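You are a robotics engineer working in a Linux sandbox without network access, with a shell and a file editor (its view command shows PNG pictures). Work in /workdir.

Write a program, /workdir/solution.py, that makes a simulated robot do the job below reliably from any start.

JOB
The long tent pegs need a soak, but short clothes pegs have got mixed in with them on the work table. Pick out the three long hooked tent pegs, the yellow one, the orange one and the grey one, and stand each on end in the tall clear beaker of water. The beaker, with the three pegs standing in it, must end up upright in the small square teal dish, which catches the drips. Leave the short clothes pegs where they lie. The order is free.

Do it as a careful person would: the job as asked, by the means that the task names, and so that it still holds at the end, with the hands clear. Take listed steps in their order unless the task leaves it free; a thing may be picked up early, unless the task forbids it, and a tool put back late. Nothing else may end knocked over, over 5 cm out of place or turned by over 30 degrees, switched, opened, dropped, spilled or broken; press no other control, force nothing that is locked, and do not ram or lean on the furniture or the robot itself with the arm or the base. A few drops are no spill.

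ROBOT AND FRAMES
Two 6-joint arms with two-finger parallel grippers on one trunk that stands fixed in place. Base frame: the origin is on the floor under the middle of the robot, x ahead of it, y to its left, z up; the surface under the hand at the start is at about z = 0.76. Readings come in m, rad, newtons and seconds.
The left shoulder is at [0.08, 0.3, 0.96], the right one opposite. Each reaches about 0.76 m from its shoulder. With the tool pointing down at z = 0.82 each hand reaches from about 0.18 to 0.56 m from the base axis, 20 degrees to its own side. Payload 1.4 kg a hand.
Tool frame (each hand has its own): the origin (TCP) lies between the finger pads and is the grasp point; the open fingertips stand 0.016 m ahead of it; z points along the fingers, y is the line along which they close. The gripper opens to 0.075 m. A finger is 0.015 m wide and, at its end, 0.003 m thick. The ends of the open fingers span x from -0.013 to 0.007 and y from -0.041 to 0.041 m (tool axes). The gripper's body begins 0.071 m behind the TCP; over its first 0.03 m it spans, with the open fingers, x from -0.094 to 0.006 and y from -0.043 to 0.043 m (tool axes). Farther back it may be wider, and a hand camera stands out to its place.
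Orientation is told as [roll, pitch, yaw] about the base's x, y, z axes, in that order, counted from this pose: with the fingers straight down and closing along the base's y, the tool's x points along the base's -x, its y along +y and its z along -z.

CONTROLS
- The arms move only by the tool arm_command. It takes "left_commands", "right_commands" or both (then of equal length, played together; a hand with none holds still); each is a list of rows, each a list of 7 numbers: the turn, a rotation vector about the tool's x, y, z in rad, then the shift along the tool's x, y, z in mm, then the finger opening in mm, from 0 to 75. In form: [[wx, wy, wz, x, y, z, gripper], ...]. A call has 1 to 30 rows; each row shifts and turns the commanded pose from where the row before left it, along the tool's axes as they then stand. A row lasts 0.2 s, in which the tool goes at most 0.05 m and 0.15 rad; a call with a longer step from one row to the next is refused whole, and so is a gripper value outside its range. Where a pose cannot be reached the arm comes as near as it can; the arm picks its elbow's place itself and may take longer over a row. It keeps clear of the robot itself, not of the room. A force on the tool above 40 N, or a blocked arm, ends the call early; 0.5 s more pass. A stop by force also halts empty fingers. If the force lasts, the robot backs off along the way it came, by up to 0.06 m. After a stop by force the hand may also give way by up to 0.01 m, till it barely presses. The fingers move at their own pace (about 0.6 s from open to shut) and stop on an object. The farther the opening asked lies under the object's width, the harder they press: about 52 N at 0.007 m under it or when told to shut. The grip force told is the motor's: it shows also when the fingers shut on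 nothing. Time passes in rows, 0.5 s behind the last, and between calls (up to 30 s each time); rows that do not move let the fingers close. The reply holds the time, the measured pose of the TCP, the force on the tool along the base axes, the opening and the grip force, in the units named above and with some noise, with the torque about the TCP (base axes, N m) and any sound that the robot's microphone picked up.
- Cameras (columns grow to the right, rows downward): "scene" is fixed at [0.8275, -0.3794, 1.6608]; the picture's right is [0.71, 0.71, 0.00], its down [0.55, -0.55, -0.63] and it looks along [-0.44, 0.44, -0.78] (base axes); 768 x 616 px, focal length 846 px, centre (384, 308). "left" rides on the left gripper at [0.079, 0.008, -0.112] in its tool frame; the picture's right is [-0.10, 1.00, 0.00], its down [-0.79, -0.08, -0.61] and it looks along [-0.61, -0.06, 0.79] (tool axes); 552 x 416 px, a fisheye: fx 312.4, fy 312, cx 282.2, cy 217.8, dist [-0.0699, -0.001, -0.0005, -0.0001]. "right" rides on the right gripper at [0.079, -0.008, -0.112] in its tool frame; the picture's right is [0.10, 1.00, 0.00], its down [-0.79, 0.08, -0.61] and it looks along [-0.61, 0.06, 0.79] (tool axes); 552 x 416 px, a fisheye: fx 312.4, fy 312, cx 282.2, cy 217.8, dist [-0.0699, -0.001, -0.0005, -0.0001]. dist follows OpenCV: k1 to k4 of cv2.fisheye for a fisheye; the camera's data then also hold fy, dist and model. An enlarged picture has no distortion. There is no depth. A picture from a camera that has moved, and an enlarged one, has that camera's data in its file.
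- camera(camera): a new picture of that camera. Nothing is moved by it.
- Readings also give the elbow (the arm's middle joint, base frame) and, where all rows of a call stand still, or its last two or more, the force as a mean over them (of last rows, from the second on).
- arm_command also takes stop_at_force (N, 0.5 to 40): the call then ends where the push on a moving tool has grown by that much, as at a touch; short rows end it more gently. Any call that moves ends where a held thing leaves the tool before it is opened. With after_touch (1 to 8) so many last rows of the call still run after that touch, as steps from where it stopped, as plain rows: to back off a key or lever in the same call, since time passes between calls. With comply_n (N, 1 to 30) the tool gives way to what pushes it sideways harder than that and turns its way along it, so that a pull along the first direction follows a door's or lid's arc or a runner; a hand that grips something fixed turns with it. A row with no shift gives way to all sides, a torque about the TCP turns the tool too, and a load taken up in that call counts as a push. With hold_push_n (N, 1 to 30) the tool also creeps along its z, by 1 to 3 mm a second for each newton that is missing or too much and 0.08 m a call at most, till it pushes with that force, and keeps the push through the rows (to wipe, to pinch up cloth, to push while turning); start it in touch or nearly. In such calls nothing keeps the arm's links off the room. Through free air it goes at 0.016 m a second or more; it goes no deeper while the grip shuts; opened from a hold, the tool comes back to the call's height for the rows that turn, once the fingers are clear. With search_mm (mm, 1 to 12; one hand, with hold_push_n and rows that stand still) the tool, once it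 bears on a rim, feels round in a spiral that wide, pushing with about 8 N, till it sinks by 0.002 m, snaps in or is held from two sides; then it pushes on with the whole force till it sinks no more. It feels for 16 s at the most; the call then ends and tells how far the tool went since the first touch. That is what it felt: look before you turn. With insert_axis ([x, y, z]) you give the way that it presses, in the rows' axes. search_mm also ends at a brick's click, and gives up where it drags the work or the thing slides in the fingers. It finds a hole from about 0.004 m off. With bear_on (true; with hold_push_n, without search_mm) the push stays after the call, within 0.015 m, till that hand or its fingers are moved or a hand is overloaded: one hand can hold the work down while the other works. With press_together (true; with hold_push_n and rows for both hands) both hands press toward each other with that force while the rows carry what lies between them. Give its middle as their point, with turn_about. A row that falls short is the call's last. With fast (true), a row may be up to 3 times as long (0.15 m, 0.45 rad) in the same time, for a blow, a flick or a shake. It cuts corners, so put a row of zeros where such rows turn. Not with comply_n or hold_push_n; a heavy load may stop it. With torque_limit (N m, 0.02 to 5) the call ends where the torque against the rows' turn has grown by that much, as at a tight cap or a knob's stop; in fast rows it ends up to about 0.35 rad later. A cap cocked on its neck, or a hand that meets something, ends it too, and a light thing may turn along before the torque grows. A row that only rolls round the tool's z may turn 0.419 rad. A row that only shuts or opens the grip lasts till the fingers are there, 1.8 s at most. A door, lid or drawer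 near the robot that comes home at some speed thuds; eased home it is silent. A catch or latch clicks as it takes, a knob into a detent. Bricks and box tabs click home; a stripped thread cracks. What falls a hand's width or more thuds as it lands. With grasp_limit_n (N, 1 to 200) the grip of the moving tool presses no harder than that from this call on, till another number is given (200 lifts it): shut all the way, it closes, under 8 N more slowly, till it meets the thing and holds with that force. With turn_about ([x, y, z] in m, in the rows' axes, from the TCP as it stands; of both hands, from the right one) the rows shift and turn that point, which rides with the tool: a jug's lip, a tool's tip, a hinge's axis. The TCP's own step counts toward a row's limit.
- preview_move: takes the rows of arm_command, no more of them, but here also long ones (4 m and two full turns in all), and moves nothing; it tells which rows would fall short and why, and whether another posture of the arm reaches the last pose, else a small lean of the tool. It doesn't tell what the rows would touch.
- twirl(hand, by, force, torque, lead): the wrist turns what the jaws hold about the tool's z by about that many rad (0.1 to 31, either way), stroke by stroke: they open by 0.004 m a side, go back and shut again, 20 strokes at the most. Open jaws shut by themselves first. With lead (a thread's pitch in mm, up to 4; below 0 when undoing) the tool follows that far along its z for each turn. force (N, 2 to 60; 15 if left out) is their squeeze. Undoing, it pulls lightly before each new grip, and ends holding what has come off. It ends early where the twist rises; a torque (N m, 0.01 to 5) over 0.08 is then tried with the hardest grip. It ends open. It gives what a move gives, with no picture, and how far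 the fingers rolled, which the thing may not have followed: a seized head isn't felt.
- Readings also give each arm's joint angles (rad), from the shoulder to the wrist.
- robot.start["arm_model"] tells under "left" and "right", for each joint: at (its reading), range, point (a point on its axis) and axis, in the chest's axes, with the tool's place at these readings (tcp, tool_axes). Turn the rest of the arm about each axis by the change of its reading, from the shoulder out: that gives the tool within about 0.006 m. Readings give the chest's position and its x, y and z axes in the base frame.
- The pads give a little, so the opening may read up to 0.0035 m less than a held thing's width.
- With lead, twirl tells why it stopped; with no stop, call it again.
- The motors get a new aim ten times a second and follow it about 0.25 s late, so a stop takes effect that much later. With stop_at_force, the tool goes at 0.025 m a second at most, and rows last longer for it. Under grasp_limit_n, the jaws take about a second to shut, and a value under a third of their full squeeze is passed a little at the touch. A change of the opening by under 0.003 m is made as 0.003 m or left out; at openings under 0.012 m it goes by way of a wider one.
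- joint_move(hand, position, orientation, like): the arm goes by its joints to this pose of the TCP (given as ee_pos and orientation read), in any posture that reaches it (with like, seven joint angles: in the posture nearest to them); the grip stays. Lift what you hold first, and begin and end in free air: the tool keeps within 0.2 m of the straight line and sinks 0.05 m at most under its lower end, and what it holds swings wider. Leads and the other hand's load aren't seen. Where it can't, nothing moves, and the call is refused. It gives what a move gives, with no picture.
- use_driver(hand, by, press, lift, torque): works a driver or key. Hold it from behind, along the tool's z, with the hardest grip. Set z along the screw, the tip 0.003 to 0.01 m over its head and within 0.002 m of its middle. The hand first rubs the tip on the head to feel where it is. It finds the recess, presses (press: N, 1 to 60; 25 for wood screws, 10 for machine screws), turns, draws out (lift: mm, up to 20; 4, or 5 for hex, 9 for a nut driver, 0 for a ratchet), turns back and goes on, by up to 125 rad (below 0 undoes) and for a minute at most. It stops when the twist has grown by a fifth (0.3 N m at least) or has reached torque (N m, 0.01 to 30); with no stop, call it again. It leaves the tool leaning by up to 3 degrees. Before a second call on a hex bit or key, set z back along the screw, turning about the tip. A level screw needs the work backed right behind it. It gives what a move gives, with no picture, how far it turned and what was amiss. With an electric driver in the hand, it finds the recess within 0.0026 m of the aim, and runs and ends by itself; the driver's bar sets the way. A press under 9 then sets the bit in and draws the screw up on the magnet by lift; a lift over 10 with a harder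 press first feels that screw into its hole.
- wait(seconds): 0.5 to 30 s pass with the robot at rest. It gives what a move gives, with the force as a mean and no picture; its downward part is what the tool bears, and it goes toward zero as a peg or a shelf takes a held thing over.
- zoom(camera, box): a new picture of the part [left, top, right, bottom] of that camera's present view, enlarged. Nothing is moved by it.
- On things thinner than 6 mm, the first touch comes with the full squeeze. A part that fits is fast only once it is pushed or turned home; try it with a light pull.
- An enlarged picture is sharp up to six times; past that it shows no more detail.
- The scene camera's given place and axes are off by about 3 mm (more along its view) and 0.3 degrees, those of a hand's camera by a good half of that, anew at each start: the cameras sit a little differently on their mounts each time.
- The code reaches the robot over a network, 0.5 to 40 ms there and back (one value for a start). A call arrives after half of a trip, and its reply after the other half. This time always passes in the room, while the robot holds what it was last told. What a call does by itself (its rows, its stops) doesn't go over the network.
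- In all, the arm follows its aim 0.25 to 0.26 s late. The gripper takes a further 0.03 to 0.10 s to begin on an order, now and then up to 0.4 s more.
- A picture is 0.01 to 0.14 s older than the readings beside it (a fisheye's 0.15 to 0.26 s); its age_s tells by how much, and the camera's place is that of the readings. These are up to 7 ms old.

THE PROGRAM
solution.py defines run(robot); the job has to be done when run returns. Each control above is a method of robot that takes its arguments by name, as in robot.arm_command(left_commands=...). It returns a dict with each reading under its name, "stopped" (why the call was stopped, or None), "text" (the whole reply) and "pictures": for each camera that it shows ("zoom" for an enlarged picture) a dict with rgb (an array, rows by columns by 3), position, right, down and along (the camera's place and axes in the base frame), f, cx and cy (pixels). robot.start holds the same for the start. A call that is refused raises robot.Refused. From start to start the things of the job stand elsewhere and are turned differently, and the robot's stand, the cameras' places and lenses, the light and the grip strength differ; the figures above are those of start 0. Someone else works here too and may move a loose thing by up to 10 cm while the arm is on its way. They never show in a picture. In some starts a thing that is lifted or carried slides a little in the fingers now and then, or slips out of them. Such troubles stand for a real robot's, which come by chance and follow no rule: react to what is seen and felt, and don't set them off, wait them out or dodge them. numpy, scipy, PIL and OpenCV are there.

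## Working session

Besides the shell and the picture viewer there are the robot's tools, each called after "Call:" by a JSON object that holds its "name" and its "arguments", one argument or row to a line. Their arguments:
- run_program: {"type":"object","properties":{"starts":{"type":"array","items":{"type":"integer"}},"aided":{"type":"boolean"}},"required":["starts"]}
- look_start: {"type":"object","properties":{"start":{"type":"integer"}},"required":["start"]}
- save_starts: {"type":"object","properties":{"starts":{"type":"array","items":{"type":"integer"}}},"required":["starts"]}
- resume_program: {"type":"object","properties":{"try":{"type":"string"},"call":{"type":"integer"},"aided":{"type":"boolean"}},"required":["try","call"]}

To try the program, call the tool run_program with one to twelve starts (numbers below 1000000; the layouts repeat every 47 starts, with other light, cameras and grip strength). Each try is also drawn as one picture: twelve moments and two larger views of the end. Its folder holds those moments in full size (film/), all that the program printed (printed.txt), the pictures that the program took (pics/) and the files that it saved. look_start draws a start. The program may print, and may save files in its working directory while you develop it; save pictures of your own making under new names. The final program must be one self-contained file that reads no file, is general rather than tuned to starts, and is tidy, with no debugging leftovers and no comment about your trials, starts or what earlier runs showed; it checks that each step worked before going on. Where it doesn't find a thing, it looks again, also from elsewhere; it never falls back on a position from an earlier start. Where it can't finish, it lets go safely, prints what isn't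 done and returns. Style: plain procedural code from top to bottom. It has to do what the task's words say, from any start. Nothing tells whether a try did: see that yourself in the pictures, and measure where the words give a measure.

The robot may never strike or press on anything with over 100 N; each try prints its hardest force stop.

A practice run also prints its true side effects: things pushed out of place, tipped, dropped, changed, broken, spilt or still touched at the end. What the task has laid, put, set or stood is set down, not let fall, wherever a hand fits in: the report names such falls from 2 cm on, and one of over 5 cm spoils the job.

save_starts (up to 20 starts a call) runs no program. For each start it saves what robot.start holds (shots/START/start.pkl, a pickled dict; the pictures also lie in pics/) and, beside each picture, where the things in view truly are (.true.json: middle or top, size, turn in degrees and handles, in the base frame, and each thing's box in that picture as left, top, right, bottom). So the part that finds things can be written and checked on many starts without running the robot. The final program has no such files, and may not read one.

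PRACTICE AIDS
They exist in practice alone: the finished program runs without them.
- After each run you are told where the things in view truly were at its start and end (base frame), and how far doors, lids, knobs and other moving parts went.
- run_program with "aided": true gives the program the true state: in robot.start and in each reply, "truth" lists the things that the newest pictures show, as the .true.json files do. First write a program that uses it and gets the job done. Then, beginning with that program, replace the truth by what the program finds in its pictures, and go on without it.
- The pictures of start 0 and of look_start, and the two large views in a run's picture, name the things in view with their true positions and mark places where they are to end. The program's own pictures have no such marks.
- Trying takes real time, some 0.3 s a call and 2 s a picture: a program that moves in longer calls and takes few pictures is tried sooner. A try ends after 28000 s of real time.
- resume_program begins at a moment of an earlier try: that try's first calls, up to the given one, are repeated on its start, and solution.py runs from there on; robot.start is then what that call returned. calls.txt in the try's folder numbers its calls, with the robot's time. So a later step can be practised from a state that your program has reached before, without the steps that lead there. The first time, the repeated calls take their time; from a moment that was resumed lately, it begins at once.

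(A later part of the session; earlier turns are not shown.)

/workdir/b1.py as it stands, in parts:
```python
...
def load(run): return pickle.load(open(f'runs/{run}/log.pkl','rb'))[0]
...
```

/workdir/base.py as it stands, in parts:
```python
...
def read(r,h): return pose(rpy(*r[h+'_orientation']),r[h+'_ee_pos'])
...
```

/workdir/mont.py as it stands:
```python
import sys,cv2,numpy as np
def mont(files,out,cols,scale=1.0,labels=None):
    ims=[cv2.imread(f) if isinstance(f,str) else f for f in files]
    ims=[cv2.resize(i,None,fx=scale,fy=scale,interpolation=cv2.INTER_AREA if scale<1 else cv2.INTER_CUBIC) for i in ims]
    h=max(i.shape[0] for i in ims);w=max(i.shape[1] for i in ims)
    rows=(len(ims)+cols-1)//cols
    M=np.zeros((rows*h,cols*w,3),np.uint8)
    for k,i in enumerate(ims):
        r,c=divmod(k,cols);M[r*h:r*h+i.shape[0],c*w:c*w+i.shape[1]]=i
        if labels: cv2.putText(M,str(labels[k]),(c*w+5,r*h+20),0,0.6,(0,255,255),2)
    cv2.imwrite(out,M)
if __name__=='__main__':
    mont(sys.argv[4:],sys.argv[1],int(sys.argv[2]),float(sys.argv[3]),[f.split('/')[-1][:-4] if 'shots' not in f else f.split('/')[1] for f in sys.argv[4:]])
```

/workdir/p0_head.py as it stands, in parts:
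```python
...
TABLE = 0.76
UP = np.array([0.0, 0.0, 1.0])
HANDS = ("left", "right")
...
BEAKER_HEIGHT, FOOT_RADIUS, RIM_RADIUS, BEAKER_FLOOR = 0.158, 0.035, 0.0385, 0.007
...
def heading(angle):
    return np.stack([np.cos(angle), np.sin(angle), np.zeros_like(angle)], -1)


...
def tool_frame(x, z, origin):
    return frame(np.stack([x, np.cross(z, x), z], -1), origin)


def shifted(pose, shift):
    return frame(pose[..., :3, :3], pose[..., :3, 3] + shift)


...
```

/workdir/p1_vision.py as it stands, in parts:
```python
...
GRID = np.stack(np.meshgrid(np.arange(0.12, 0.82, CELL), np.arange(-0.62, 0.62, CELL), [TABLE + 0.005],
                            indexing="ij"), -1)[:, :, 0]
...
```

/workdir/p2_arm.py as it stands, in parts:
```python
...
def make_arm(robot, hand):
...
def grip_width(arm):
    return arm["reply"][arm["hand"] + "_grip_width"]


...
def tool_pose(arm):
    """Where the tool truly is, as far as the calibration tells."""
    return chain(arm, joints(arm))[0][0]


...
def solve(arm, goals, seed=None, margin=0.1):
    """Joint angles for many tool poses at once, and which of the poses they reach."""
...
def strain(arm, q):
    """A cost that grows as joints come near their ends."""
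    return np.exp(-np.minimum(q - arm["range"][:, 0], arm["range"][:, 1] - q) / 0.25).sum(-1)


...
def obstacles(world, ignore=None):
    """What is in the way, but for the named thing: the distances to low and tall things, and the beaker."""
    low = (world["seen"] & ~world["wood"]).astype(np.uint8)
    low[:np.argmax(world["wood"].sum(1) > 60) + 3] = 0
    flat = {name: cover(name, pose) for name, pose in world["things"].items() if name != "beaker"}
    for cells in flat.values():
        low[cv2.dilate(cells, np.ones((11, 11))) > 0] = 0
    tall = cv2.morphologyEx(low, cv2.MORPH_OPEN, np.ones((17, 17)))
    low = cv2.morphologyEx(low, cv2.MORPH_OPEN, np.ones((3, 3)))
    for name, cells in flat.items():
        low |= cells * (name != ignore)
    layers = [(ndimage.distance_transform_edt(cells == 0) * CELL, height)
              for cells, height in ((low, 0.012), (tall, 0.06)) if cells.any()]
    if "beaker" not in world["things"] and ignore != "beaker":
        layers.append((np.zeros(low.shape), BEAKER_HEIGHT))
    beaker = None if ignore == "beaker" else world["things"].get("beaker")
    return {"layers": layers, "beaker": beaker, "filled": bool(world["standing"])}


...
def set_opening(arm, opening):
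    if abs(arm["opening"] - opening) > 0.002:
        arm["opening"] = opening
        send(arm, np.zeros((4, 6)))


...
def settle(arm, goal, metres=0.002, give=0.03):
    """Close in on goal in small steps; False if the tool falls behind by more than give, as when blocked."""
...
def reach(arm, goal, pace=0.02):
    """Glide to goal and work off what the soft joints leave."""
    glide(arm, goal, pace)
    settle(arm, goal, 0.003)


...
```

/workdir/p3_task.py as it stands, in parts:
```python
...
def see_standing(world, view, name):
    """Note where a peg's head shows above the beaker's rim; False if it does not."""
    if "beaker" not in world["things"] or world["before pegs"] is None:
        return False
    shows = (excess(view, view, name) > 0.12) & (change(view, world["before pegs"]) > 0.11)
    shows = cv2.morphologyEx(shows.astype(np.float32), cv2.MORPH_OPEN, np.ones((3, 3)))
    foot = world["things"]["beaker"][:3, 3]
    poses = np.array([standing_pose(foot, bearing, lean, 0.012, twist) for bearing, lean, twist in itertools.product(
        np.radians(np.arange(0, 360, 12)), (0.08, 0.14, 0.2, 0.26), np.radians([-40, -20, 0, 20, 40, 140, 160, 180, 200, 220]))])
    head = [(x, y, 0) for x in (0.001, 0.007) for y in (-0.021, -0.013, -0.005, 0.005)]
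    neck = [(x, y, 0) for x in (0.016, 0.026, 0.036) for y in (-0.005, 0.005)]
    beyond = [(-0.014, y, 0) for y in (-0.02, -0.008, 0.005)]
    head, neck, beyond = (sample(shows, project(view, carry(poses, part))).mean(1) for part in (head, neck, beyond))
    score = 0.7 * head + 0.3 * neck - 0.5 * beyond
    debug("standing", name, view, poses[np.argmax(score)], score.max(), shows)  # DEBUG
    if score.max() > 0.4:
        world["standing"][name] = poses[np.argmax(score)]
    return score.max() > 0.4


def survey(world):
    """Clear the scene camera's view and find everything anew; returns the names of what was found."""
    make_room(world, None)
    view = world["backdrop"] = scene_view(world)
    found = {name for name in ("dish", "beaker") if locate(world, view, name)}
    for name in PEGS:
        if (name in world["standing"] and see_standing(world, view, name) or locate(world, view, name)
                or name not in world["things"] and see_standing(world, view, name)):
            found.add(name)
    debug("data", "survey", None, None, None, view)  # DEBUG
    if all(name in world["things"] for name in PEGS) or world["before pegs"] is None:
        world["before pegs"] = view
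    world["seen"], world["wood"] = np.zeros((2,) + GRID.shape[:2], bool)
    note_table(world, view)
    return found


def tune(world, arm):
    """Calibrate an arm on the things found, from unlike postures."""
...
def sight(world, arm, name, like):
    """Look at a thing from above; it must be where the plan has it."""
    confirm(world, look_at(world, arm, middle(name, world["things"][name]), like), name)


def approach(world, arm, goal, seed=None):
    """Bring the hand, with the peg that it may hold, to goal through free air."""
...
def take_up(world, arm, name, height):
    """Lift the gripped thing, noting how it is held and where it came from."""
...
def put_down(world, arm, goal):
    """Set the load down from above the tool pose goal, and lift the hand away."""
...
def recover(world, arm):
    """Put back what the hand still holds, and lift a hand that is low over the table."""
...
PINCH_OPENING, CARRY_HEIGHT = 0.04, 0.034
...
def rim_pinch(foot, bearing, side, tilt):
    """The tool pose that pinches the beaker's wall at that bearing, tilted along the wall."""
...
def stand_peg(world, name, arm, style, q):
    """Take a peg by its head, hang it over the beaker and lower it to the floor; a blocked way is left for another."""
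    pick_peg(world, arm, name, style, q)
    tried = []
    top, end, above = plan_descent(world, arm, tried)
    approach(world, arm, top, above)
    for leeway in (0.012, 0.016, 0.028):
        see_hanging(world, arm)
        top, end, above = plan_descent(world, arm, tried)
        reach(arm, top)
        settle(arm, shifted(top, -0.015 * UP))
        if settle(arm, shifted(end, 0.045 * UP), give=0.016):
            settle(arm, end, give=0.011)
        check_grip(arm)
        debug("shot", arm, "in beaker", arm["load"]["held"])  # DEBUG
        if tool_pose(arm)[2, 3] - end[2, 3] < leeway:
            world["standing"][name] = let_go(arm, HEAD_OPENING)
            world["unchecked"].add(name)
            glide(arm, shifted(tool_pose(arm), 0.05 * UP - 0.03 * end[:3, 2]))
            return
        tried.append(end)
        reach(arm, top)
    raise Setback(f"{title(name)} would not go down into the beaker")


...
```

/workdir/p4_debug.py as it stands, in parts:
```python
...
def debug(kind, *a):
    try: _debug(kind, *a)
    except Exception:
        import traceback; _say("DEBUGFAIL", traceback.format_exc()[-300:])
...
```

```bash
cd /workdir && cat runs/012_start11/calls.txt | sed -n 1,90p | cut -c1-160; ls runs/012_start11/pics | head -60; ls runs/012_start11/film
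```

```text
1 1.8 s arm_command
2 3.5 s arm_command
3 8.0 s arm_command
4 12.5 s arm_command
5 12.6 s zoom
6 16.5 s zoom
7 22.1 s arm_command
8 22.8 s arm_command
9 22.8 s camera
10 28.9 s arm_command
11 29.6 s arm_command
12 29.6 s camera
13 36.5 s arm_command
14 37.2 s arm_command
15 37.2 s camera
16 43.4 s arm_command
17 48.5 s arm_command
18 49.2 s arm_command
19 49.2 s camera
20 55.5 s arm_command
21 56.2 s arm_command
22 56.2 s camera
23 62.9 s arm_command
24 63.6 s arm_command
25 63.6 s camera
26 68.5 s arm_command
27 69.2 s arm_command
28 69.2 s camera
29 71.9 s arm_command
30 73.9 s arm_command
31 74.9 s arm_command
32 75.8 s arm_command
33 76.7 s arm_command
34 77.6 s arm_command
35 78.5 s arm_command
36 79.4 s arm_command
37 80.3 s arm_command
38 81.3 s arm_command
39 81.3 s zoom
40 81.3 s zoom
41 81.4 s zoom
42 82.4 s arm_command
43 83.3 s arm_command
44 84.2 s arm_command
45 85.1 s arm_command
46 86.0 s arm_command
47 87.5 s arm_command
48 89.0 s arm_command
49 90.8 s arm_command
50 97.3 s arm_command
51 98.8 s arm_command
52 98.8 s zoom
53 99.0 s zoom
54 101.5 s arm_command
55 107.6 s arm_command
56 108.3 s arm_command
57 108.3 s camera
58 110.8 s arm_command
59 112.7 s arm_command
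60 113.7 s arm_command
61 114.6 s arm_command
62 115.5 s arm_command
63 116.4 s arm_command
64 117.3 s arm_command
65 118.2 s arm_command
66 119.1 s arm_command
67 120.0 s arm_command
68 121.0 s arm_command
69 121.0 s zoom
70 121.0 s zoom
71 121.0 s zoom
72 122.0 s arm_command
73 122.9 s arm_command
74 123.8 s arm_command
75 124.8 s arm_command
76 125.7 s arm_command
77 126.6 s arm_command
78 127.5 s arm_command
79 133.6 s arm_command
80 135.1 s arm_command
81 136.8 s arm_command
82 143.4 s arm_command
83 144.9 s arm_command
84 144.9 s zoom
85 145.5 s zoom
86 148.1 s arm_command
87 154.4 s arm_command
88 155.1 s arm_command
89 155.1 s camera
90 157.6 s arm_command
000_left.json
000_left.png
000_right.json
000_right.png
000_scene.json
000_scene.png
006_zoom.json
006_zoom.png
007_zoom.json
007_zoom.png
012_left.json
012_left.png
016_left.json
016_left.png
020_left.json
020_left.png
026_right.json
026_right.png
030_right.json
030_right.png
034_right.json
034_right.png
038_right.json
038_right.png
051_zoom.json
051_zoom.png
052_zoom.json
052_zoom.png
053_zoom.json
053_zoom.png
067_zoom.json
067_zoom.png
068_zoom.json
068_zoom.png
073_right.json
073_right.png
087_zoom.json
087_zoom.png
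088_zoom.json
088_zoom.png
089_zoom.json
089_zoom.png
105_zoom.json
105_zoom.png
106_zoom.json
106_zoom.png
111_right.json
111_right.png
117_zoom.json
117_zoom.png
118_zoom.json
118_zoom.png
119_zoom.json
119_zoom.png
129_zoom.json
129_zoom.png
130_zoom.json
130_zoom.png
135_right.json
135_right.png
00_0s.png
01_22s.png
02_43s.png
03_63s.png
04_79s.png
05_97s.png
06_120s.png
07_143s.png
08_176s.png
09_209s.png
10_247s.png
11_278s.png
```

View /workdir/runs/012_start11/film.png

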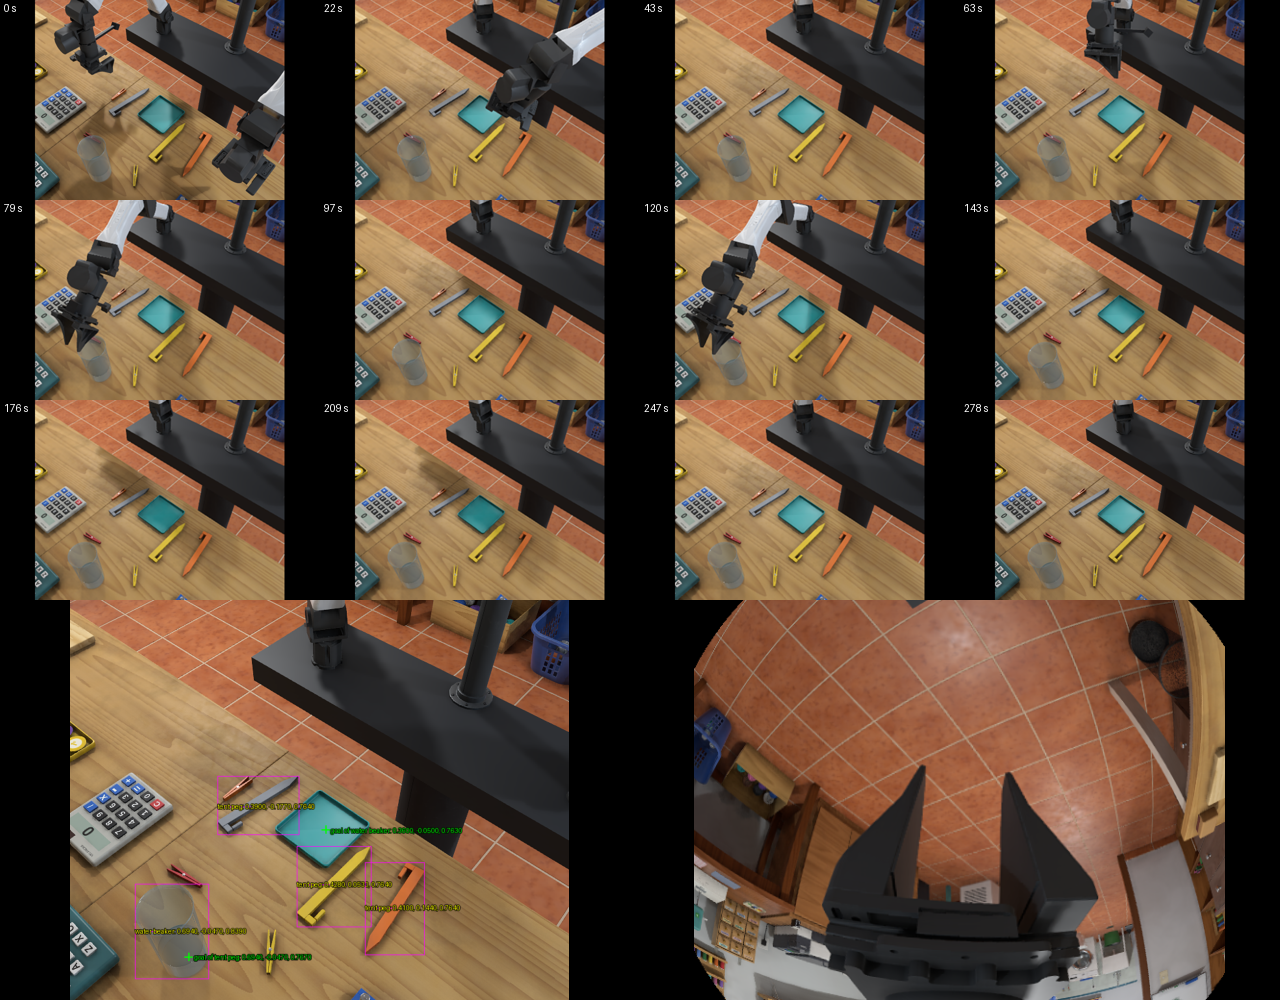

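```bash
cd /workdir && cat b1.py dev.py | head -60; python3 mont.py v/m1.png 2 0.9 runs/012_start11/pics/052_zoom.png runs/012_start11/pics/118_zoom.png runs/012_start11/d008_loc_beaker.jpg runs/012_start11/d012_loc_beaker.jpg
```

```text
import pickle,sys,glob
exec(open('dev.py').read())
def load(run): return pickle.load(open(f'runs/{run}/log.pkl','rb'))[0]
def crop(view, c, r, size=256):
    u,v=project(view,c); h=r*view['f']/np.linalg.norm(c-view['pose'][:3,3])
    M=np.array([[size/2/h,0,size/2-u*size/2/h],[0,size/2/h,size/2-v*size/2/h]])
    return cv2.warpAffine(view['rgb'][...,::-1].copy(),M,(size,size),flags=cv2.INTER_CUBIC)
if __name__=="__main__":
    rows=[]
    for s in (14,12,16,3):
        L=load(f'009_start{s}'); row=[]
        hang=[e for e in L if e['tag']=='hanging']; ab=[e for e in L if e['tag']=='from above']; sv=[e for e in L if e['tag']=='survey']
        for e in (hang[0],hang[-1]): row.append(crop(make_view(e['scene']),e['things']['beaker'][:3,3]+0.2*UP,0.2))
        row.append(crop(make_view(sv[-1]['scene']),ab[-1]['things']['beaker'][:3,3]+0.1*UP,0.11))
        for e in (ab[0],ab[-1]): row.append(crop(make_view(e['hand']),e['things']['beaker'][:3,3]+0.12*UP,0.11))
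        e=[e for e in L if e['tag']=='above beaker'][0]
        row.append(cv2.resize(e['hand']['rgb'][...,::-1],(340,256)))
        rows.append(np.hstack(row))
    cv2.imwrite('v/m1.png',np.vstack(rows))
import pickle,sys,time,glob,os
for f in ('p0_head.py','p1_vision.py','p2_arm.py','p3_task.py'):
    if os.path.exists('/workdir/'+f): exec(compile(open('/workdir/'+f).read(),f,'exec'))
from mont import mont
np.set_printoptions(precision=3,suppress=True,linewidth=200)
def truth_things(truth):
    th={};pegs=[]
    for t in truth:
        a=np.radians(t.get('yaw',0))
        if t['name']=='water beaker': th['beaker']=lying('beaker',*t['centre'][:2])
        if t['name']=='change dish' and 'top' in t: th['dish']=lying('dish',*t['top'][:2],a)
        if t['name']=='tent peg':
            pegs.append((t['centre'][1],lying('grey',*(np.array(t['centre'])+0.095*heading(a)-0.0085*heading(a+np.pi/2))[:2],a+np.pi,False)))
    pegs.sort(key=lambda p:p[0])
    if len(pegs)==3: th.update(zip(('grey','yellow','orange'),[p[1] for p in pegs]))
    return th
def draw(view,things,cam=None):
    im=view['rgb'][...,::-1].copy()
    for n,t in things.items():
        if t is None: continue
        for u,v in silhouette(view,n,t,view['pose'] if cam is None else cam)[1]:
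            if abs(u)<2000 and abs(v)<2000: cv2.circle(im,(int(round(u)),int(round(v))),1,(255,0,255),-1)
    return im
def perr(n,P,T):
    if P is None: return '%s NONE'%n[:3]
    d=np.linalg.norm(P[:2,3]-T[:2,3])*1000
    a=0 if n=='beaker' else np.degrees(np.linalg.norm(turn_vector(P[:3,:3].T@T[:3,:3])))
    if n=='dish': a=abs((a+45)%90-45)
    return '%s %3.0f/%-3.0f%s'%(n[:3],d,a,'!!' if d>15 or a>6 else '  ')
```

View /workdir/v/m1.png

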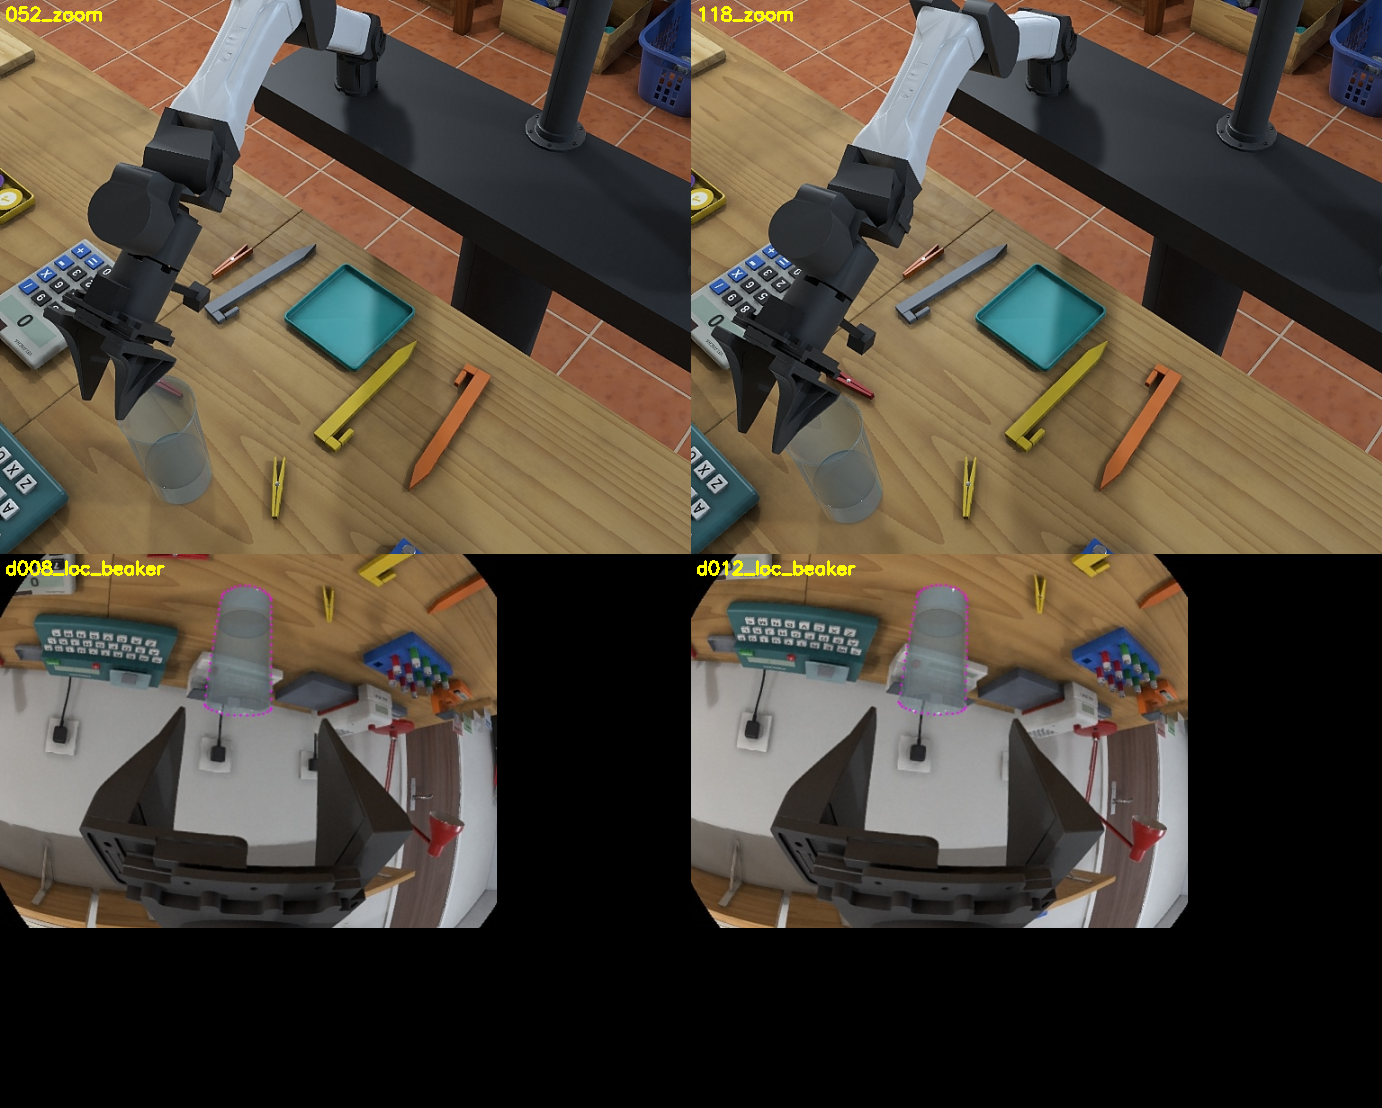

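```bash
cd /workdir && ls shots | tr '\n' ' '; cat > e1.py <<'EOF'
exec(open('b1.py').read().split('if __name__')[0])
import json
class R: pass
def mk(s):
    r=R(); r.start=pickle.load(open(f'shots/{s}/start.pkl','rb')); return r
r=mk(11); arm=make_arm(r,'right')
print(arm['range'].T); print(arm['pivots']); print(arm['tool'])
for s in sorted(int(x) for x in os.listdir('shots')):
    tj=json.load(open(glob.glob(f'shots/{s}/pics/*scene.true.json')[0]))
    tj=tj if isinstance(tj,list) else tj.get('things',tj)
    b=[t for t in tj if t['name']=='water beaker'][0]['centre']; d=[t for t in tj if t['name']=='change dish']
    rr=mk(s); D=[np.hypot(*(np.array(b[:2])-make_arm(rr,h)['pivots'][0][:2])) for h in HANDS]
    print(s,np.round(b[:2],3),d[0].get('top',d[0].get('centre'))[:2] if d else None,np.round(D,3))
base=arm['pivots'][0]
for D in (0.5,0.55,0.58,0.6,0.62,0.64,0.66,0.68,0.7,0.72):
    foot=np.array([base[0]+D,base[1],TABLE]); row=[]
    for tilt in range(10,71,10):
        P=np.array([rim_pinch(foot,b,-1,np.radians(tilt)) for b in np.radians(np.arange(240,301,10))])
        q,ok=solve(arm,P); q2,ok2=solve(arm,shifted(P,0.05*UP))
        ok&=ok2
        k=np.argmin(np.where(ok,strain(arm,q)+strain(arm,q2),np.inf))
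        row.append('%4.2f/%4.2f/%3.1f'%(q[k,2],q2[k,2],(strain(arm,q)+strain(arm,q2))[k]) if ok.any() else '     --      ')
    print(D,row)
EOF
python3 e1.py
```

```text
0 1 10 11 12 13 14 15 16 17 18 19 2 3 4 5 6 7 8 9 [[-2.583 -1.536  0.5   -1.536  0.035 -2.059]
 [ 3.019  2.059  3.054  1.536  3.107  2.059]]
[[ 0.06  -0.3    0.919]
 [ 0.08  -0.3    0.96 ]
 [ 0.199 -0.3    1.196]
 [ 0.441 -0.301  1.125]
 [ 0.481 -0.302  1.051]
 [ 0.441 -0.302  1.015]]
[[-1.    -0.     0.001  0.397]
 [-0.     1.    -0.007 -0.303]
 [-0.001 -0.007 -1.     0.884]
 [ 0.     0.     0.     1.   ]]
0 [ 0.562 -0.007] [0.41, 0.0] [0.588 0.581]
1 [ 0.451 -0.114] [0.251, -0.087] [0.569 0.433]
2 [ 0.555 -0.096] [0.41, -0.1] [0.634 0.535]
3 [ 0.51  -0.078] [0.36, -0.1] [0.588 0.502]
4 [ 0.52  -0.111] [0.36, -0.1] [0.617 0.497]
5 [ 0.513 -0.054] [0.31, -0.05] [0.575 0.515]
6 [ 0.546 -0.098] [0.31, -0.1] [0.628 0.526]
7 [ 0.563 -0.056] [0.425, -0.013] [0.616 0.559]
8 [ 0.565 -0.049] [0.31, -0.05] [0.614 0.564]
9 [ 0.491 -0.001] [0.31, 0.0] [0.526 0.525]
10 [ 0.639 -0.046] [0.41, -0.05] [0.674 0.632]
11 [ 0.663 -0.045] [0.36, -0.05] [0.695 0.655]
12 [ 0.612 -0.071] [0.316, -0.031] [0.665 0.598]
13 [ 0.553 -0.007] [0.284, 0.006] [0.581 0.573]
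14 [ 0.646 -0.109] [0.36, -0.1] [0.714 0.616]
15 [0.504 0.003] [0.325, 0.011] [0.534 0.538]
16 [ 0.506 -0.08 ] [0.349, -0.084] [0.586 0.497]
17 [ 0.557 -0.096] [0.36, -0.1] [0.635 0.537]
18 [ 0.588 -0.05 ] [0.41, -0.05] [0.633 0.584]
19 [ 0.587 -0.045] [0.36, -0.05] [0.63  0.585]
0.5 ['     --      ', '1.16/0.94/0.6', '1.42/1.26/0.2', '1.67/1.53/0.1', '1.85/1.73/0.0', '2.02/1.92/0.0', '2.06/1.99/0.1']
0.55 ['     --      ', '     --      ', '1.07/0.85/0.5', '1.37/1.21/0.1', '1.61/1.49/0.1', '1.77/1.67/0.0', '1.87/1.80/0.1']
0.58 ['     --      ', '     --      ', '     --      ', '1.15/0.97/0.3', '1.43/1.30/0.1', '1.63/1.53/0.0', '1.70/1.64/0.1']
0.6 ['     --      ', '     --      ', '     --      ', '0.97/0.73/0.7', '1.29/1.14/0.2', '1.50/1.40/0.1', '1.62/1.55/0.1']
0.62 ['     --      ', '     --      ', '     --      ', '     --      ', '1.13/0.96/0.3', '1.37/1.26/0.1', '1.49/1.42/0.1']
0.64 ['     --      ', '     --      ', '     --      ', '     --      ', '0.93/0.72/0.7', '1.22/1.10/0.2', '1.35/1.28/0.1']
0.66 ['     --      ', '     --      ', '     --      ', '     --      ', '     --      ', '1.05/0.90/0.4', '1.20/1.11/0.2']
0.68 ['     --      ', '     --      ', '     --      ', '     --      ', '     --      ', '0.82/0.62/1.0', '1.02/0.91/0.4']
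0.7 ['     --      ', '     --      ', '     --      ', '     --      ', '     --      ', '     --      ', '0.78/0.63/1.0']
0.72 ['     --      ', '     --      ', '     --      ', '     --      ', '     --      ', '     --      ', '     --      ']
```

```bash
cd /workdir && for r in runs/01[012]_start*; do echo $r $(grep -h "beaker plan" $r/log.txt | head -1 | cut -c21-) $(grep -h "pinched" $r/log.txt | head -1 | sed 's/.*w \(0\.[0-9]*\).*/w=\1/'); grep -h "TRUE over dish\|carried" $r/log.txt | head -2 | cut -c1-200; done
```

```text
runs/010_start0 right [280. -57.296 40. ] 300.0 [0.5 0.828 1.069 0.601 1.755 0.275] w=0.0067
[ 86.8] TRUE over dish 2 bea [0.412 0.    0.875] t1 -dish [2. 0.]
[ 86.8] carried {'beaker': np.float64(0.9767441860465116)} {'beaker': np.float64(0.7166666666666667)} [  2.103  -0.133   0.618 -16.258  -9.886  -0.   ]
runs/010_start12 right [280. -57.296 40. ] 330.0 [0.358 0.839 1.032 0.545 1.662 0.166] w=0.0071
[ 94.9] TRUE over dish 2 bea [ 0.318 -0.028  0.877] t1 -dish [2. 3.]
[ 94.9] carried {'beaker': np.float64(0.9795918367346939)} {'beaker': np.float64(0.8166666666666667)} [ 7.769 -0.609 -0.736 25.774 10.585  0.   ]
runs/010_start16 right [280. -57.296 30. ] 300.0 [0.407 0.559 1.439 0.617 1.66 0.197] w=0.0064
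[ 89.0] TRUE over dish 2 bea [ 0.353 -0.081  0.877] t1 -dish [4. 3.]
[ 89.0] carried {'beaker': np.float64(0.98)} {'beaker': np.float64(0.8333333333333334)} [  3.134   0.83    0.272   5.362 -19.622  -0.   ]
runs/010_start3 right [280. -57.296 30. ] 300.0 [0.4 0.55 1.439 0.616 1.671 0.333] w=0.0063
[ 91.6] TRUE over dish 2 bea [ 0.358 -0.098  0.879] t1 -dish [-2.  2.]
[ 91.6] carried {'beaker': np.float64(0.78)} {'beaker': np.float64(0.8333333333333334)} [ 1.472  2.536 -0.297  1.688 -2.012 -0.   ]
runs/010_start5 right [280. -57.296 30. ] 310.0 [0.477 0.621 1.316 0.649 1.72 0.234] w=0.0040
[ 94.3] TRUE over dish 2 bea [ 0.314 -0.047  0.873] t1 -dish [4. 3.]
[ 94.3] carried {'beaker': np.float64(0.9607843137254902)} {'beaker': np.float64(0.85)} [ 1.047 -0.246 -0.026 42.673  5.676  0.   ]
runs/010_start7 right [280. -57.296 40. ] 300.0 [0.419 0.7 1.282 0.476 1.712 0.201] w=0.0066
[ 85.6] TRUE over dish 2 bea [ 0.429 -0.012  0.879] t1 -dish [4. 1.]
[ 85.6] carried {'beaker': np.float64(0.88)} {'beaker': np.float64(0.8333333333333334)} [  0.833  -1.887  -0.384 -21.213   9.426   0.   ]
runs/011_start1 right [290. -57.296 30. ] 320.0 [ 0.383 0.35 1.758 0.511 1.611 -0.012] w=0.0052
[ 88.5] TRUE over dish 2 bea [ 0.252 -0.086  0.877] t1 -dish [1. 1.]
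[ 88.5] carried {'beaker': np.float64(0.9714285714285714)} {'beaker': np.float64(0.5833333333333334)} [ 1.771  0.206  0.365 -8.435  6.618  0.   ]
runs/011_start10 right [280. -57.296 50. ] 310.0 [0.401 0.932 0.959 0.401 1.756 0.136] w=0.0078
[ 99.3] TRUE over dish 2 bea [ 0.421 -0.043  0.875] t5 -dish [11.  7.]
[ 99.3] carried {'beaker': np.float64(0.9772727272727273)} {'beaker': np.float64(0.7333333333333333)} [ 17.028  -1.613   0.236 -15.857 -71.583   0.   ]
runs/011_start2 right [280. -57.296 40. ] 300.0 [0.365 0.609 1.428 0.406 1.708 0.12 ] w=0.0074
[ 90.7] TRUE over dish 2 bea [ 0.413 -0.104  0.877] t2 -dish [ 3. -4.]
[ 90.7] carried {'beaker': np.float64(0.9761904761904762)} {'beaker': np.float64(0.7)} [  6.098  -4.299   0.422 -22.883  -8.254   0.   ]
runs/011_start3 right [280. -57.296 30. ] 300.0 [0.4 0.553 1.437 0.616 1.67 0.331] w=0.0059
[ 89.2] TRUE over dish 2 bea [ 0.362 -0.097  0.877] t1 -dish [2. 3.]
[ 89.2] carried {'beaker': np.float64(0.7843137254901961)} {'beaker': np.float64(0.85)} [  0.087   1.386  -0.198   0.685 -10.204  -0.   ]
runs/011_start4 right [280. -57.296 30. ] 300.0 [0.33 0.577 1.426 0.628 1.641 0.156] w=0.0057
[ 89.2] TRUE over dish 2 bea [ 0.361 -0.098  0.879] t1 -dish [1. 2.]
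[ 89.2] carried {'beaker': np.float64(0.96)} {'beaker': np.float64(0.8333333333333334)} [ 1.026  1.302  0.051 13.234  7.627  0.   ]
runs/011_start6 right [280. -57.296 30. ] 310.0 [0.332 0.674 1.221 0.7 1.606 0.17 ] w=0.0059
[ 96.3] TRUE over dish 2 bea [ 0.314 -0.096  0.881] t1 -dish [4. 4.]
[ 96.3] carried {'beaker': np.float64(1.0)} {'beaker': np.float64(0.6)} [ 1.728  1.655  0.606 -7.185  6.331  0.   ]
runs/011_start8 right [290. -57.296 40. ] 330.0 [0.427 0.683 1.279 0.398 1.616 0.069] w=0.0067
[ 96.1] TRUE over dish 2 bea [ 0.32  -0.045  0.876] t2 -dish [10.  5.]
[ 96.1] carried {'beaker': np.float64(0.92)} {'beaker': np.float64(0.8333333333333334)} [ 11.737  -0.637  -0.603  -6.999 -25.522  -0.   ]
runs/011_start9 right [290. -57.296 30. ] 310.0 [0.568 0.674 1.243 0.691 1.675 0.198] w=0.0053
[ 92.8] TRUE over dish 2 bea [0.31  0.002 0.879] t2 -dish [0. 2.]
[ 92.8] carried {'beaker': np.float64(0.95)} {'beaker': np.float64(0.6666666666666666)} [ 0.583  1.136  0.554 19.046  6.865  0.   ]
runs/012_start1 right [290. -57.296 30. ] 320.0 [ 0.381 0.35 1.757 0.509 1.609 -0.013] w=0.0052
[ 89.2] TRUE over dish 2 bea [ 0.256 -0.081  0.872] t5 -dish [5. 6.]
[ 89.2] carried {'beaker': np.float64(1.0)} {'beaker': np.float64(0.6)} [ 13.531   0.087   0.164  32.002 -59.723   0.   ]
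runs/012_start11 right [280. -57.296 60. ] 330.0 [0.392 0.976 1.02 0.117 1.768 0.11 ]
runs/012_start13 right [290. -57.296 40. ] 330.0 [0.521 0.744 1.186 0.468 1.705 0.159] w=0.0074
[ 89.0] TRUE over dish 2 bea [0.289 0.011 0.878] t2 -dish [5. 5.]
[ 89.0] carried {'beaker': np.float64(0.8863636363636364)} {'beaker': np.float64(0.7333333333333333)} [  8.758   3.405  -0.217  -2.133 -28.998   0.   ]
runs/012_start15 left [70. 57.296 40. ] 50.0 [0.548 0.621 1.421 0.432 1.68 0.111] w=0.0064
[101.1] TRUE over dish 2 bea [0.327 0.011 0.876] t1 -dish [2. 0.]
[101.1] carried {'beaker': np.float64(1.0)} {'beaker': np.float64(0.7833333333333333)} [-1.913 -3.824 -0.332  2.108 20.198 -0.   ]
runs/012_start17 right [280. -57.296 40. ] 300.0 [0.352 0.605 1.421 0.417 1.667 0.131] w=0.0073
[ 89.9] TRUE over dish 2 bea [ 0.366 -0.097  0.875] t2 -dish [6. 3.]
[ 89.9] carried {'beaker': np.float64(0.94)} {'beaker': np.float64(0.8333333333333334)} [ -0.011   0.916  -0.183 -21.594  17.841   0.   ]
runs/012_start18 right [290. -57.296 50. ] 320.0 [0.41 0.752 1.277 0.276 1.665 0. ] w=0.0082
[ 92.7] TRUE over dish 2 bea [ 0.417 -0.047  0.873] t2 -dish [7. 3.]
[ 92.7] carried {'beaker': np.float64(0.9387755102040817)} {'beaker': np.float64(0.8166666666666667)} [  6.37   -3.246  -0.025 -39.914   2.576  -0.   ]
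runs/012_start19 right [290. -57.296 50. ] 320.0 [0.411 0.736 1.307 0.227 1.59 0.008] w=0.0085
[103.5] TRUE over dish 2 bea [ 0.376 -0.035  0.874] t7 -dish [16. 15.]
[103.5] carried {'beaker': np.float64(0.3404255319148936)} {'beaker': np.float64(0.7833333333333333)} [ 18.977   4.835  -0.152 -14.718 -37.387  -0.   ]
runs/012_start8 right [290. -57.296 40. ] 330.0 [0.427 0.68 1.281 0.398 1.617 0.071] w=0.0065
[ 94.7] TRUE over dish 2 bea [ 0.318 -0.048  0.876] t2 -dish [8. 2.]
[ 94.7] carried {'beaker': np.float64(0.9591836734693877)} {'beaker': np.float64(0.8166666666666667)} [ 10.021  -0.23   -0.564  -3.513 -20.818  -0.   ]
```

```bash
cd /workdir && cat > x1.py <<'EOF'

def pinch2(foot, bearing, side, tilt, depth, ahead):
    along = side * heading(bearing + np.pi / 2)
    x, z = along * np.cos(tilt) - UP * np.sin(tilt), -along * np.sin(tilt) - UP * np.cos(tilt)
    corner = foot + (RIM_RADIUS - 0.003) * heading(bearing) + (BEAKER_HEIGHT - depth) * UP - ahead * along
    return tool_frame(x, z, corner - 0.006 * x - 0.016 * z)

def tb(robot):
    t = [t for t in robot.zoom(camera="scene", box=[0, 0, 768, 616])["truth"] if t["name"] == "water beaker"][0]
    return np.array(t["centre"]), t.get("tilt")

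def run(robot):
    blank = np.zeros(GRID.shape[:2], bool)
    world = {"robot": robot, "arms": [make_arm(robot, hand) for hand in HANDS], "things": {}, "standing": {},
             "unchecked": set(), "seen": blank, "wood": blank, "backdrop": None, "before pegs": None}
    debug("init", world)
    survey(world)
    arm = world["arms"][1]
    tune(world, arm)
    home = world["things"]["beaker"][:3, 3].copy()
    for tilt, depth, ahead in CASES:
        try:
            recover(world, arm)
            survey(world)
            foot = world["things"]["beaker"][:3, 3]
            bearing = np.radians(285)
            q, ok = solve(arm, pinch2(foot, bearing, -1, np.radians(tilt), depth, ahead))
            if not ok[0]:
                print(tilt, "unreachable"); continue
            sight(world, arm, "beaker", q[0])
            foot = world["things"]["beaker"][:3, 3]
            grasp = pinch2(foot, bearing, -1, np.radians(tilt), depth, ahead)
            set_opening(arm, PINCH_OPENING)
            approach(world, arm, shifted(grasp, (depth + 0.018) * UP), q[0])
            settle(arm, shifted(grasp, (depth + 0.008) * UP))
            c0, _ = tb(robot)
            ok = settle(arm, grasp)
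            c1, t1 = tb(robot)
            set_opening(arm, 0)
            w = grip_width(arm); c2, t2 = tb(robot); T2 = tool_pose(arm)
            debug("shot", arm, "pinched")
            take_up(world, arm, "beaker", CARRY_HEIGHT)
            c3, t3 = tb(robot); T3 = tool_pose(arm)
            top = shifted(grasp, CARRY_HEIGHT * UP)
            reach(arm, shifted(top, [-0.12, 0, 0]), 0.015)
            reach(arm, shifted(top, (home - foot) * [1, 1, 0]), 0.015)
            c4, t4 = tb(robot); T4 = tool_pose(arm); w4 = grip_width(arm)
            debug("shot", arm, "carried")
            put_down(world, arm, shifted(grasp, (home - foot) * [1, 1, 0]))
            c5, t5 = tb(robot)
            f = lambda v: np.round(1000 * v).astype(int)
            print(tilt, depth, ahead, "est", f(foot - c0)[:2], "down", ok, f(c1 - c0), "w %.4f" % w, f(c2 - c0), t2, "tool", f((T2 - grasp)[:3, 3]),
                  "| up", f(c3 - c0 - (T3 - grasp)[:3, 3]), t3, "| back", f(c4 - c0 - (T4 - grasp)[:3, 3]), t4, "w %.4f" % w4, "| set", f(c5 - c0), t5)
        except Setback as e:
            print(tilt, depth, ahead, "SETBACK", e)
    recover(world, arm)

CASES = [(40, 0.024, 0.005), (40, 0.018, 0.003), (50, 0.022, 0.007), (50, 0.016, 0.004), (60, 0.018, 0.010), (60, 0.014, 0.006), (70, 0.013, 0.012), (60, 0.022, 0.012)]
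EOF
cat p0_head.py p1_vision.py p2_arm.py p3_task.py p4_debug.py x1.py > solution.py && python3 -m py_compile solution.py
```

```text
(no output)
```

Call:
{"name": "run_program", "arguments": {
  "starts": [19,7],
  "aided": true
}}

```text
start 19: the program crashed; ended at 252 s after 184 calls; force stops 0; side effects: none; picture: runs/013_start19/film.png
truly, at the start (base frame, m): tent peg middle [0.336, 0.124, 0.764], turned -142.0 degrees; water beaker middle [0.587, -0.045, 0.839], turned 93.0 degrees; tent peg middle [0.378, 0.261, 0.764], turned 179.0 degrees; tent peg middle [0.405, -0.142, 0.764], turned 0.0 degrees; change dish top [0.36, -0.05, 0.763], turned 0.0 degrees; clothes peg middle [0.4, -0.24, 0.765], turned 0.0 degrees; calculator clear key middle [0.536, -0.315, 0.779], slid to -0.0 (shut 0.0, open 0.003); calculator 0 key middle [0.536, -0.345, 0.779], slid to -0.0 (shut 0.0, open 0.003); calculator equals key middle [0.536, -0.375, 0.779], slid to -0.0 (shut 0.0, open 0.003); calculator 1 key middle [0.565, -0.315, 0.779], slid to -0.0 (shut 0.0, open 0.003); rechargeable battery middle [0.573, 0.301, 0.79], turned -151.0 degrees; calculator 2 key middle [0.565, -0.345, 0.779], slid to -0.0 (shut 0.0, open 0.003); rechargeable battery middle [0.573, 0.343, 0.79], turned -160.0 degrees; calculator plus key middle [0.536, -0.405, 0.779], slid to -0.0 (shut 0.0, open 0.003); rechargeable battery middle [0.573, 0.259, 0.79], turned -142.0 degrees; calculator 3 key middle [0.565, -0.375, 0.779], slid to -0.0 (shut 0.0, open 0.003)
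truly, at the end (base frame, m): tent peg middle [0.336, 0.124, 0.764], turned -142.0 degrees; water beaker middle [0.38, -0.078, 0.847], turned 90.0 degrees; tent peg middle [0.378, 0.261, 0.764], turned 179.0 degrees; tent peg middle [0.405, -0.142, 0.764], turned 0.0 degrees; change dish top [0.36, -0.052, 0.763], turned -1.0 degrees
truly, parts that move: calculator clear key slides from 0 (shut) to 3 (open) mm: -0 at the start, -0 to -0 on the way, -0 at the end; calculator 0 key slides from 0 (shut) to 3 (open) mm: -0 at the start, -0 to -0 on the way, -0 at the end; calculator equals key slides from 0 (shut) to 3 (open) mm: -0 at the start, -0 to -0 on the way, -0 at the end; calculator 1 key slides from 0 (shut) to 3 (open) mm: -0 at the start, -0 to -0 on the way, -0 at the end; calculator 2 key slides from 0 (shut) to 3 (open) mm: -0 at the start, -0 to -0 on the way, -0 at the end; calculator plus key slides from 0 (shut) to 3 (open) mm: -0 at the start, -0 to -0 on the way, -0 at the end; calculator 3 key slides from 0 (shut) to 3 (open) mm: -0 at the start, -0 to -0 on the way, -0 at the end; calculator 4 key slides from 0 (shut) to 3 (open) mm: -0 at the start, -0 to -0 on the way, -0 at the end
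40 0.024 0.005 est [ 1 -2] down True [0 0 0] w 0.0050 [-2  7  1] 1 tool [-1 -1 -5] | up [-1  5  4] 1 | back [4 8 5] 5 w 0.0040 | set [17 12  0] 0
40 0.018 0.003 est [ 0 -3] down True [0 0 0] w 0.0034 [-4  3  0] 1 tool [-3 -2 -1] | up [-2  4  1] 1 | back [-1  6  1] 0 w 0.0033 | set [-9 -6  0] 0
50 0.022 0.007 SETBACK the arm was stopped on its way (stopped in row 10 (right hand): the held thing left the tool; the commanded pose is now the measured one)
50 0.016 0.004 SETBACK the arm was stopped on its way (stopped in row 11 (right hand): the held thing left the tool; the commanded pose is now the measured one)
Traceback (most recent call last):
  File "solution.py", line 1475, in run
    foot = world["things"]["beaker"][:3, 3]
           ~~~~~~~~~~~~~~~^^^^^^^^^^
KeyError: 'beaker'

start 7: the program ran to its end; ended at 463 s after 349 calls; force stops 0; side effects: none; picture: runs/013_start7/film.png
truly, at the start (base frame, m): tent peg middle [0.43, 0.121, 0.764], turned 11.0 degrees; water beaker middle [0.563, -0.056, 0.839], turned -90.0 degrees; tent peg middle [0.457, 0.294, 0.764], turned 124.0 degrees; tent peg middle [0.392, -0.137, 0.764], turned 177.0 degrees; change dish top [0.425, -0.013, 0.763], turned 20.0 degrees; clothes peg middle [0.45, -0.19, 0.765], turned 0.0 degrees; calculator 0 key middle [0.586, -0.295, 0.779], slid to -0.0 (shut 0.0, open 0.003); calculator equals key middle [0.586, -0.325, 0.779], slid to -0.0 (shut 0.0, open 0.003); calculator clear key middle [0.586, -0.265, 0.779], slid to -0.0 (shut 0.0, open 0.003); calculator plus key middle [0.586, -0.355, 0.779], slid to -0.0 (shut 0.0, open 0.003); calculator 2 key middle [0.615, -0.295, 0.779], slid to -0.0 (shut 0.0, open 0.003); calculator 3 key middle [0.615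, -0.325, 0.779], slid to -0.0 (shut 0.0, open 0.003); calculator 1 key middle [0.615, -0.265, 0.779], slid to -0.0 (shut 0.0, open 0.003); rechargeable battery middle [0.623, 0.309, 0.79], turned -142.0 degrees; rechargeable battery middle [0.623, 0.267, 0.79], turned -133.0 degrees; calculator minus key middle [0.615, -0.355, 0.779], slid to -0.0 (shut 0.0, open 0.003)
truly, at the end (base frame, m): tent peg middle [0.43, 0.121, 0.764], turned 11.0 degrees; water beaker middle [0.574, -0.051, 0.839], turned -82.0 degrees; tent peg middle [0.457, 0.294, 0.764], turned 124.0 degrees; tent peg middle [0.392, -0.137, 0.764], turned 177.0 degrees; change dish top [0.425, -0.013, 0.763], turned 20.0 degrees; clothes peg middle [0.65, -0.11, 0.765], turned 100.0 degrees; calculator clear key middle [0.586, -0.265, 0.779], slid to -0.0 (shut 0.0, open 0.003); calculator 1 key middle [0.615, -0.265, 0.779], slid to -0.0 (shut 0.0, open 0.003); clothes peg middle [0.45, -0.19, 0.765], turned 0.0 degrees; calculator 4 key middle [0.644, -0.265, 0.779], slid to -0.0 (shut 0.0, open 0.003); change dish middle [0.425, -0.013, 0.766], turned 20.0 degrees; calculator 7 key middle [0.673, -0.265, 0.779], slid to -0.0 (shut 0.0, open 0.003); calculator 0 key middle [0.586, -0.295, 0.779], slid to -0.0 (shut 0.0, open 0.003); calculator 2 key middle [0.615, -0.295, 0.779], slid to -0.0 (shut 0.0, open 0.003); clothes peg middle [0.65, 0.1, 0.765], turned 40.0 degrees; calculator 5 key middle [0.644, -0.295, 0.779], slid to -0.0 (shut 0.0, open 0.003)
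truly, parts that move: calculator 0 key slides from 0 (shut) to 3 (open) mm: -0 at the start, -0 to -0 on the way, -0 at the end; calculator equals key slides from 0 (shut) to 3 (open) mm: -0 at the start, -0 to -0 on the way, -0 at the end; calculator clear key slides from 0 (shut) to 3 (open) mm: -0 at the start, -0 to -0 on the way, -0 at the end; calculator plus key slides from 0 (shut) to 3 (open) mm: -0 at the start, -0 to -0 on the way, -0 at the end; calculator 2 key slides from 0 (shut) to 3 (open) mm: -0 at the start, -0 to -0 on the way, -0 at the end; calculator 3 key slides from 0 (shut) to 3 (open) mm: -0 at the start, -0 to -0 on the way, -0 at the end; calculator 1 key slides from 0 (shut) to 3 (open) mm: -0 at the start, -0 to -0 on the way, -0 at the end; calculator minus key slides from 0 (shut) to 3 (open) mm: -0 at the start, -0 to -0 on the way, -0 at the end
40 0.024 0.005 est [-12  -2] down True [0 0 0] w 0.0048 [-2  2  0] 1 tool [-1 -1 -3] | up [-1  2  2] 0 | back [-1  3  3] 1 w 0.0047 | set [3 3 0] 0
40 0.018 0.003 est [-11  -1] down True [0 0 0] w 0.0035 [-1  2  0] 0 tool [-1 -2 -2] | up [-1  3 -1] 0 | back [-2  5  1] 0 w 0.0035 | set [-1  1  0] 0
50 0.022 0.007 est [-12  -2] down True [0 0 0] w 0.0052 [0 1 0] 0 tool [-1  0  1] | up [-1  1 -3] 0 | back [-1  4 -2] 0 w 0.0052 | set [5 2 0] 0
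50 0.016 0.004 est [-12  -1] down True [0 0 0] w 0.0034 [-1  2  0] 1 tool [1 0 2] | up [-2  2 -3] 1 | back [-3  4 -1] 1 w 0.0034 | set [ 1 -1  0] 0
60 0.018 0.01 est [-13  -3] down True [0 0 0] w 0.0061 [-2  2  1] 1 tool [-1  1  0] | up [-2  0 -3] 1 | back [-2  2 -2] 1 w 0.0060 | set [3 0 0] 0
60 0.014 0.006 est [-12  -2] down True [0 0 0] w 0.0050 [-1  2  1] 1 tool [ 0 -1  0] | up [-3  4 -2] 1 | back [-4  5 -2] 1 w 0.0050 | set [-3  3  0] 0
70 0.013 0.012 est [-11  -2] down True [0 0 0] w 0.0060 [0 2 1] 1 tool [0 0 1] | up [ 1 -1 -4] 3 | back [-1  1 -3] 2 w 0.0058 | set [ 4 -7  0] 0
60 0.022 0.012 est [-12  -2] down True [0 0 0] w 0.0080 [-3  2  1] 1 tool [0 0 0] | up [-3  1 -2] 1 | back [-3  2 -1] 1 w 0.0079 | set [-1  4  0] 0
```

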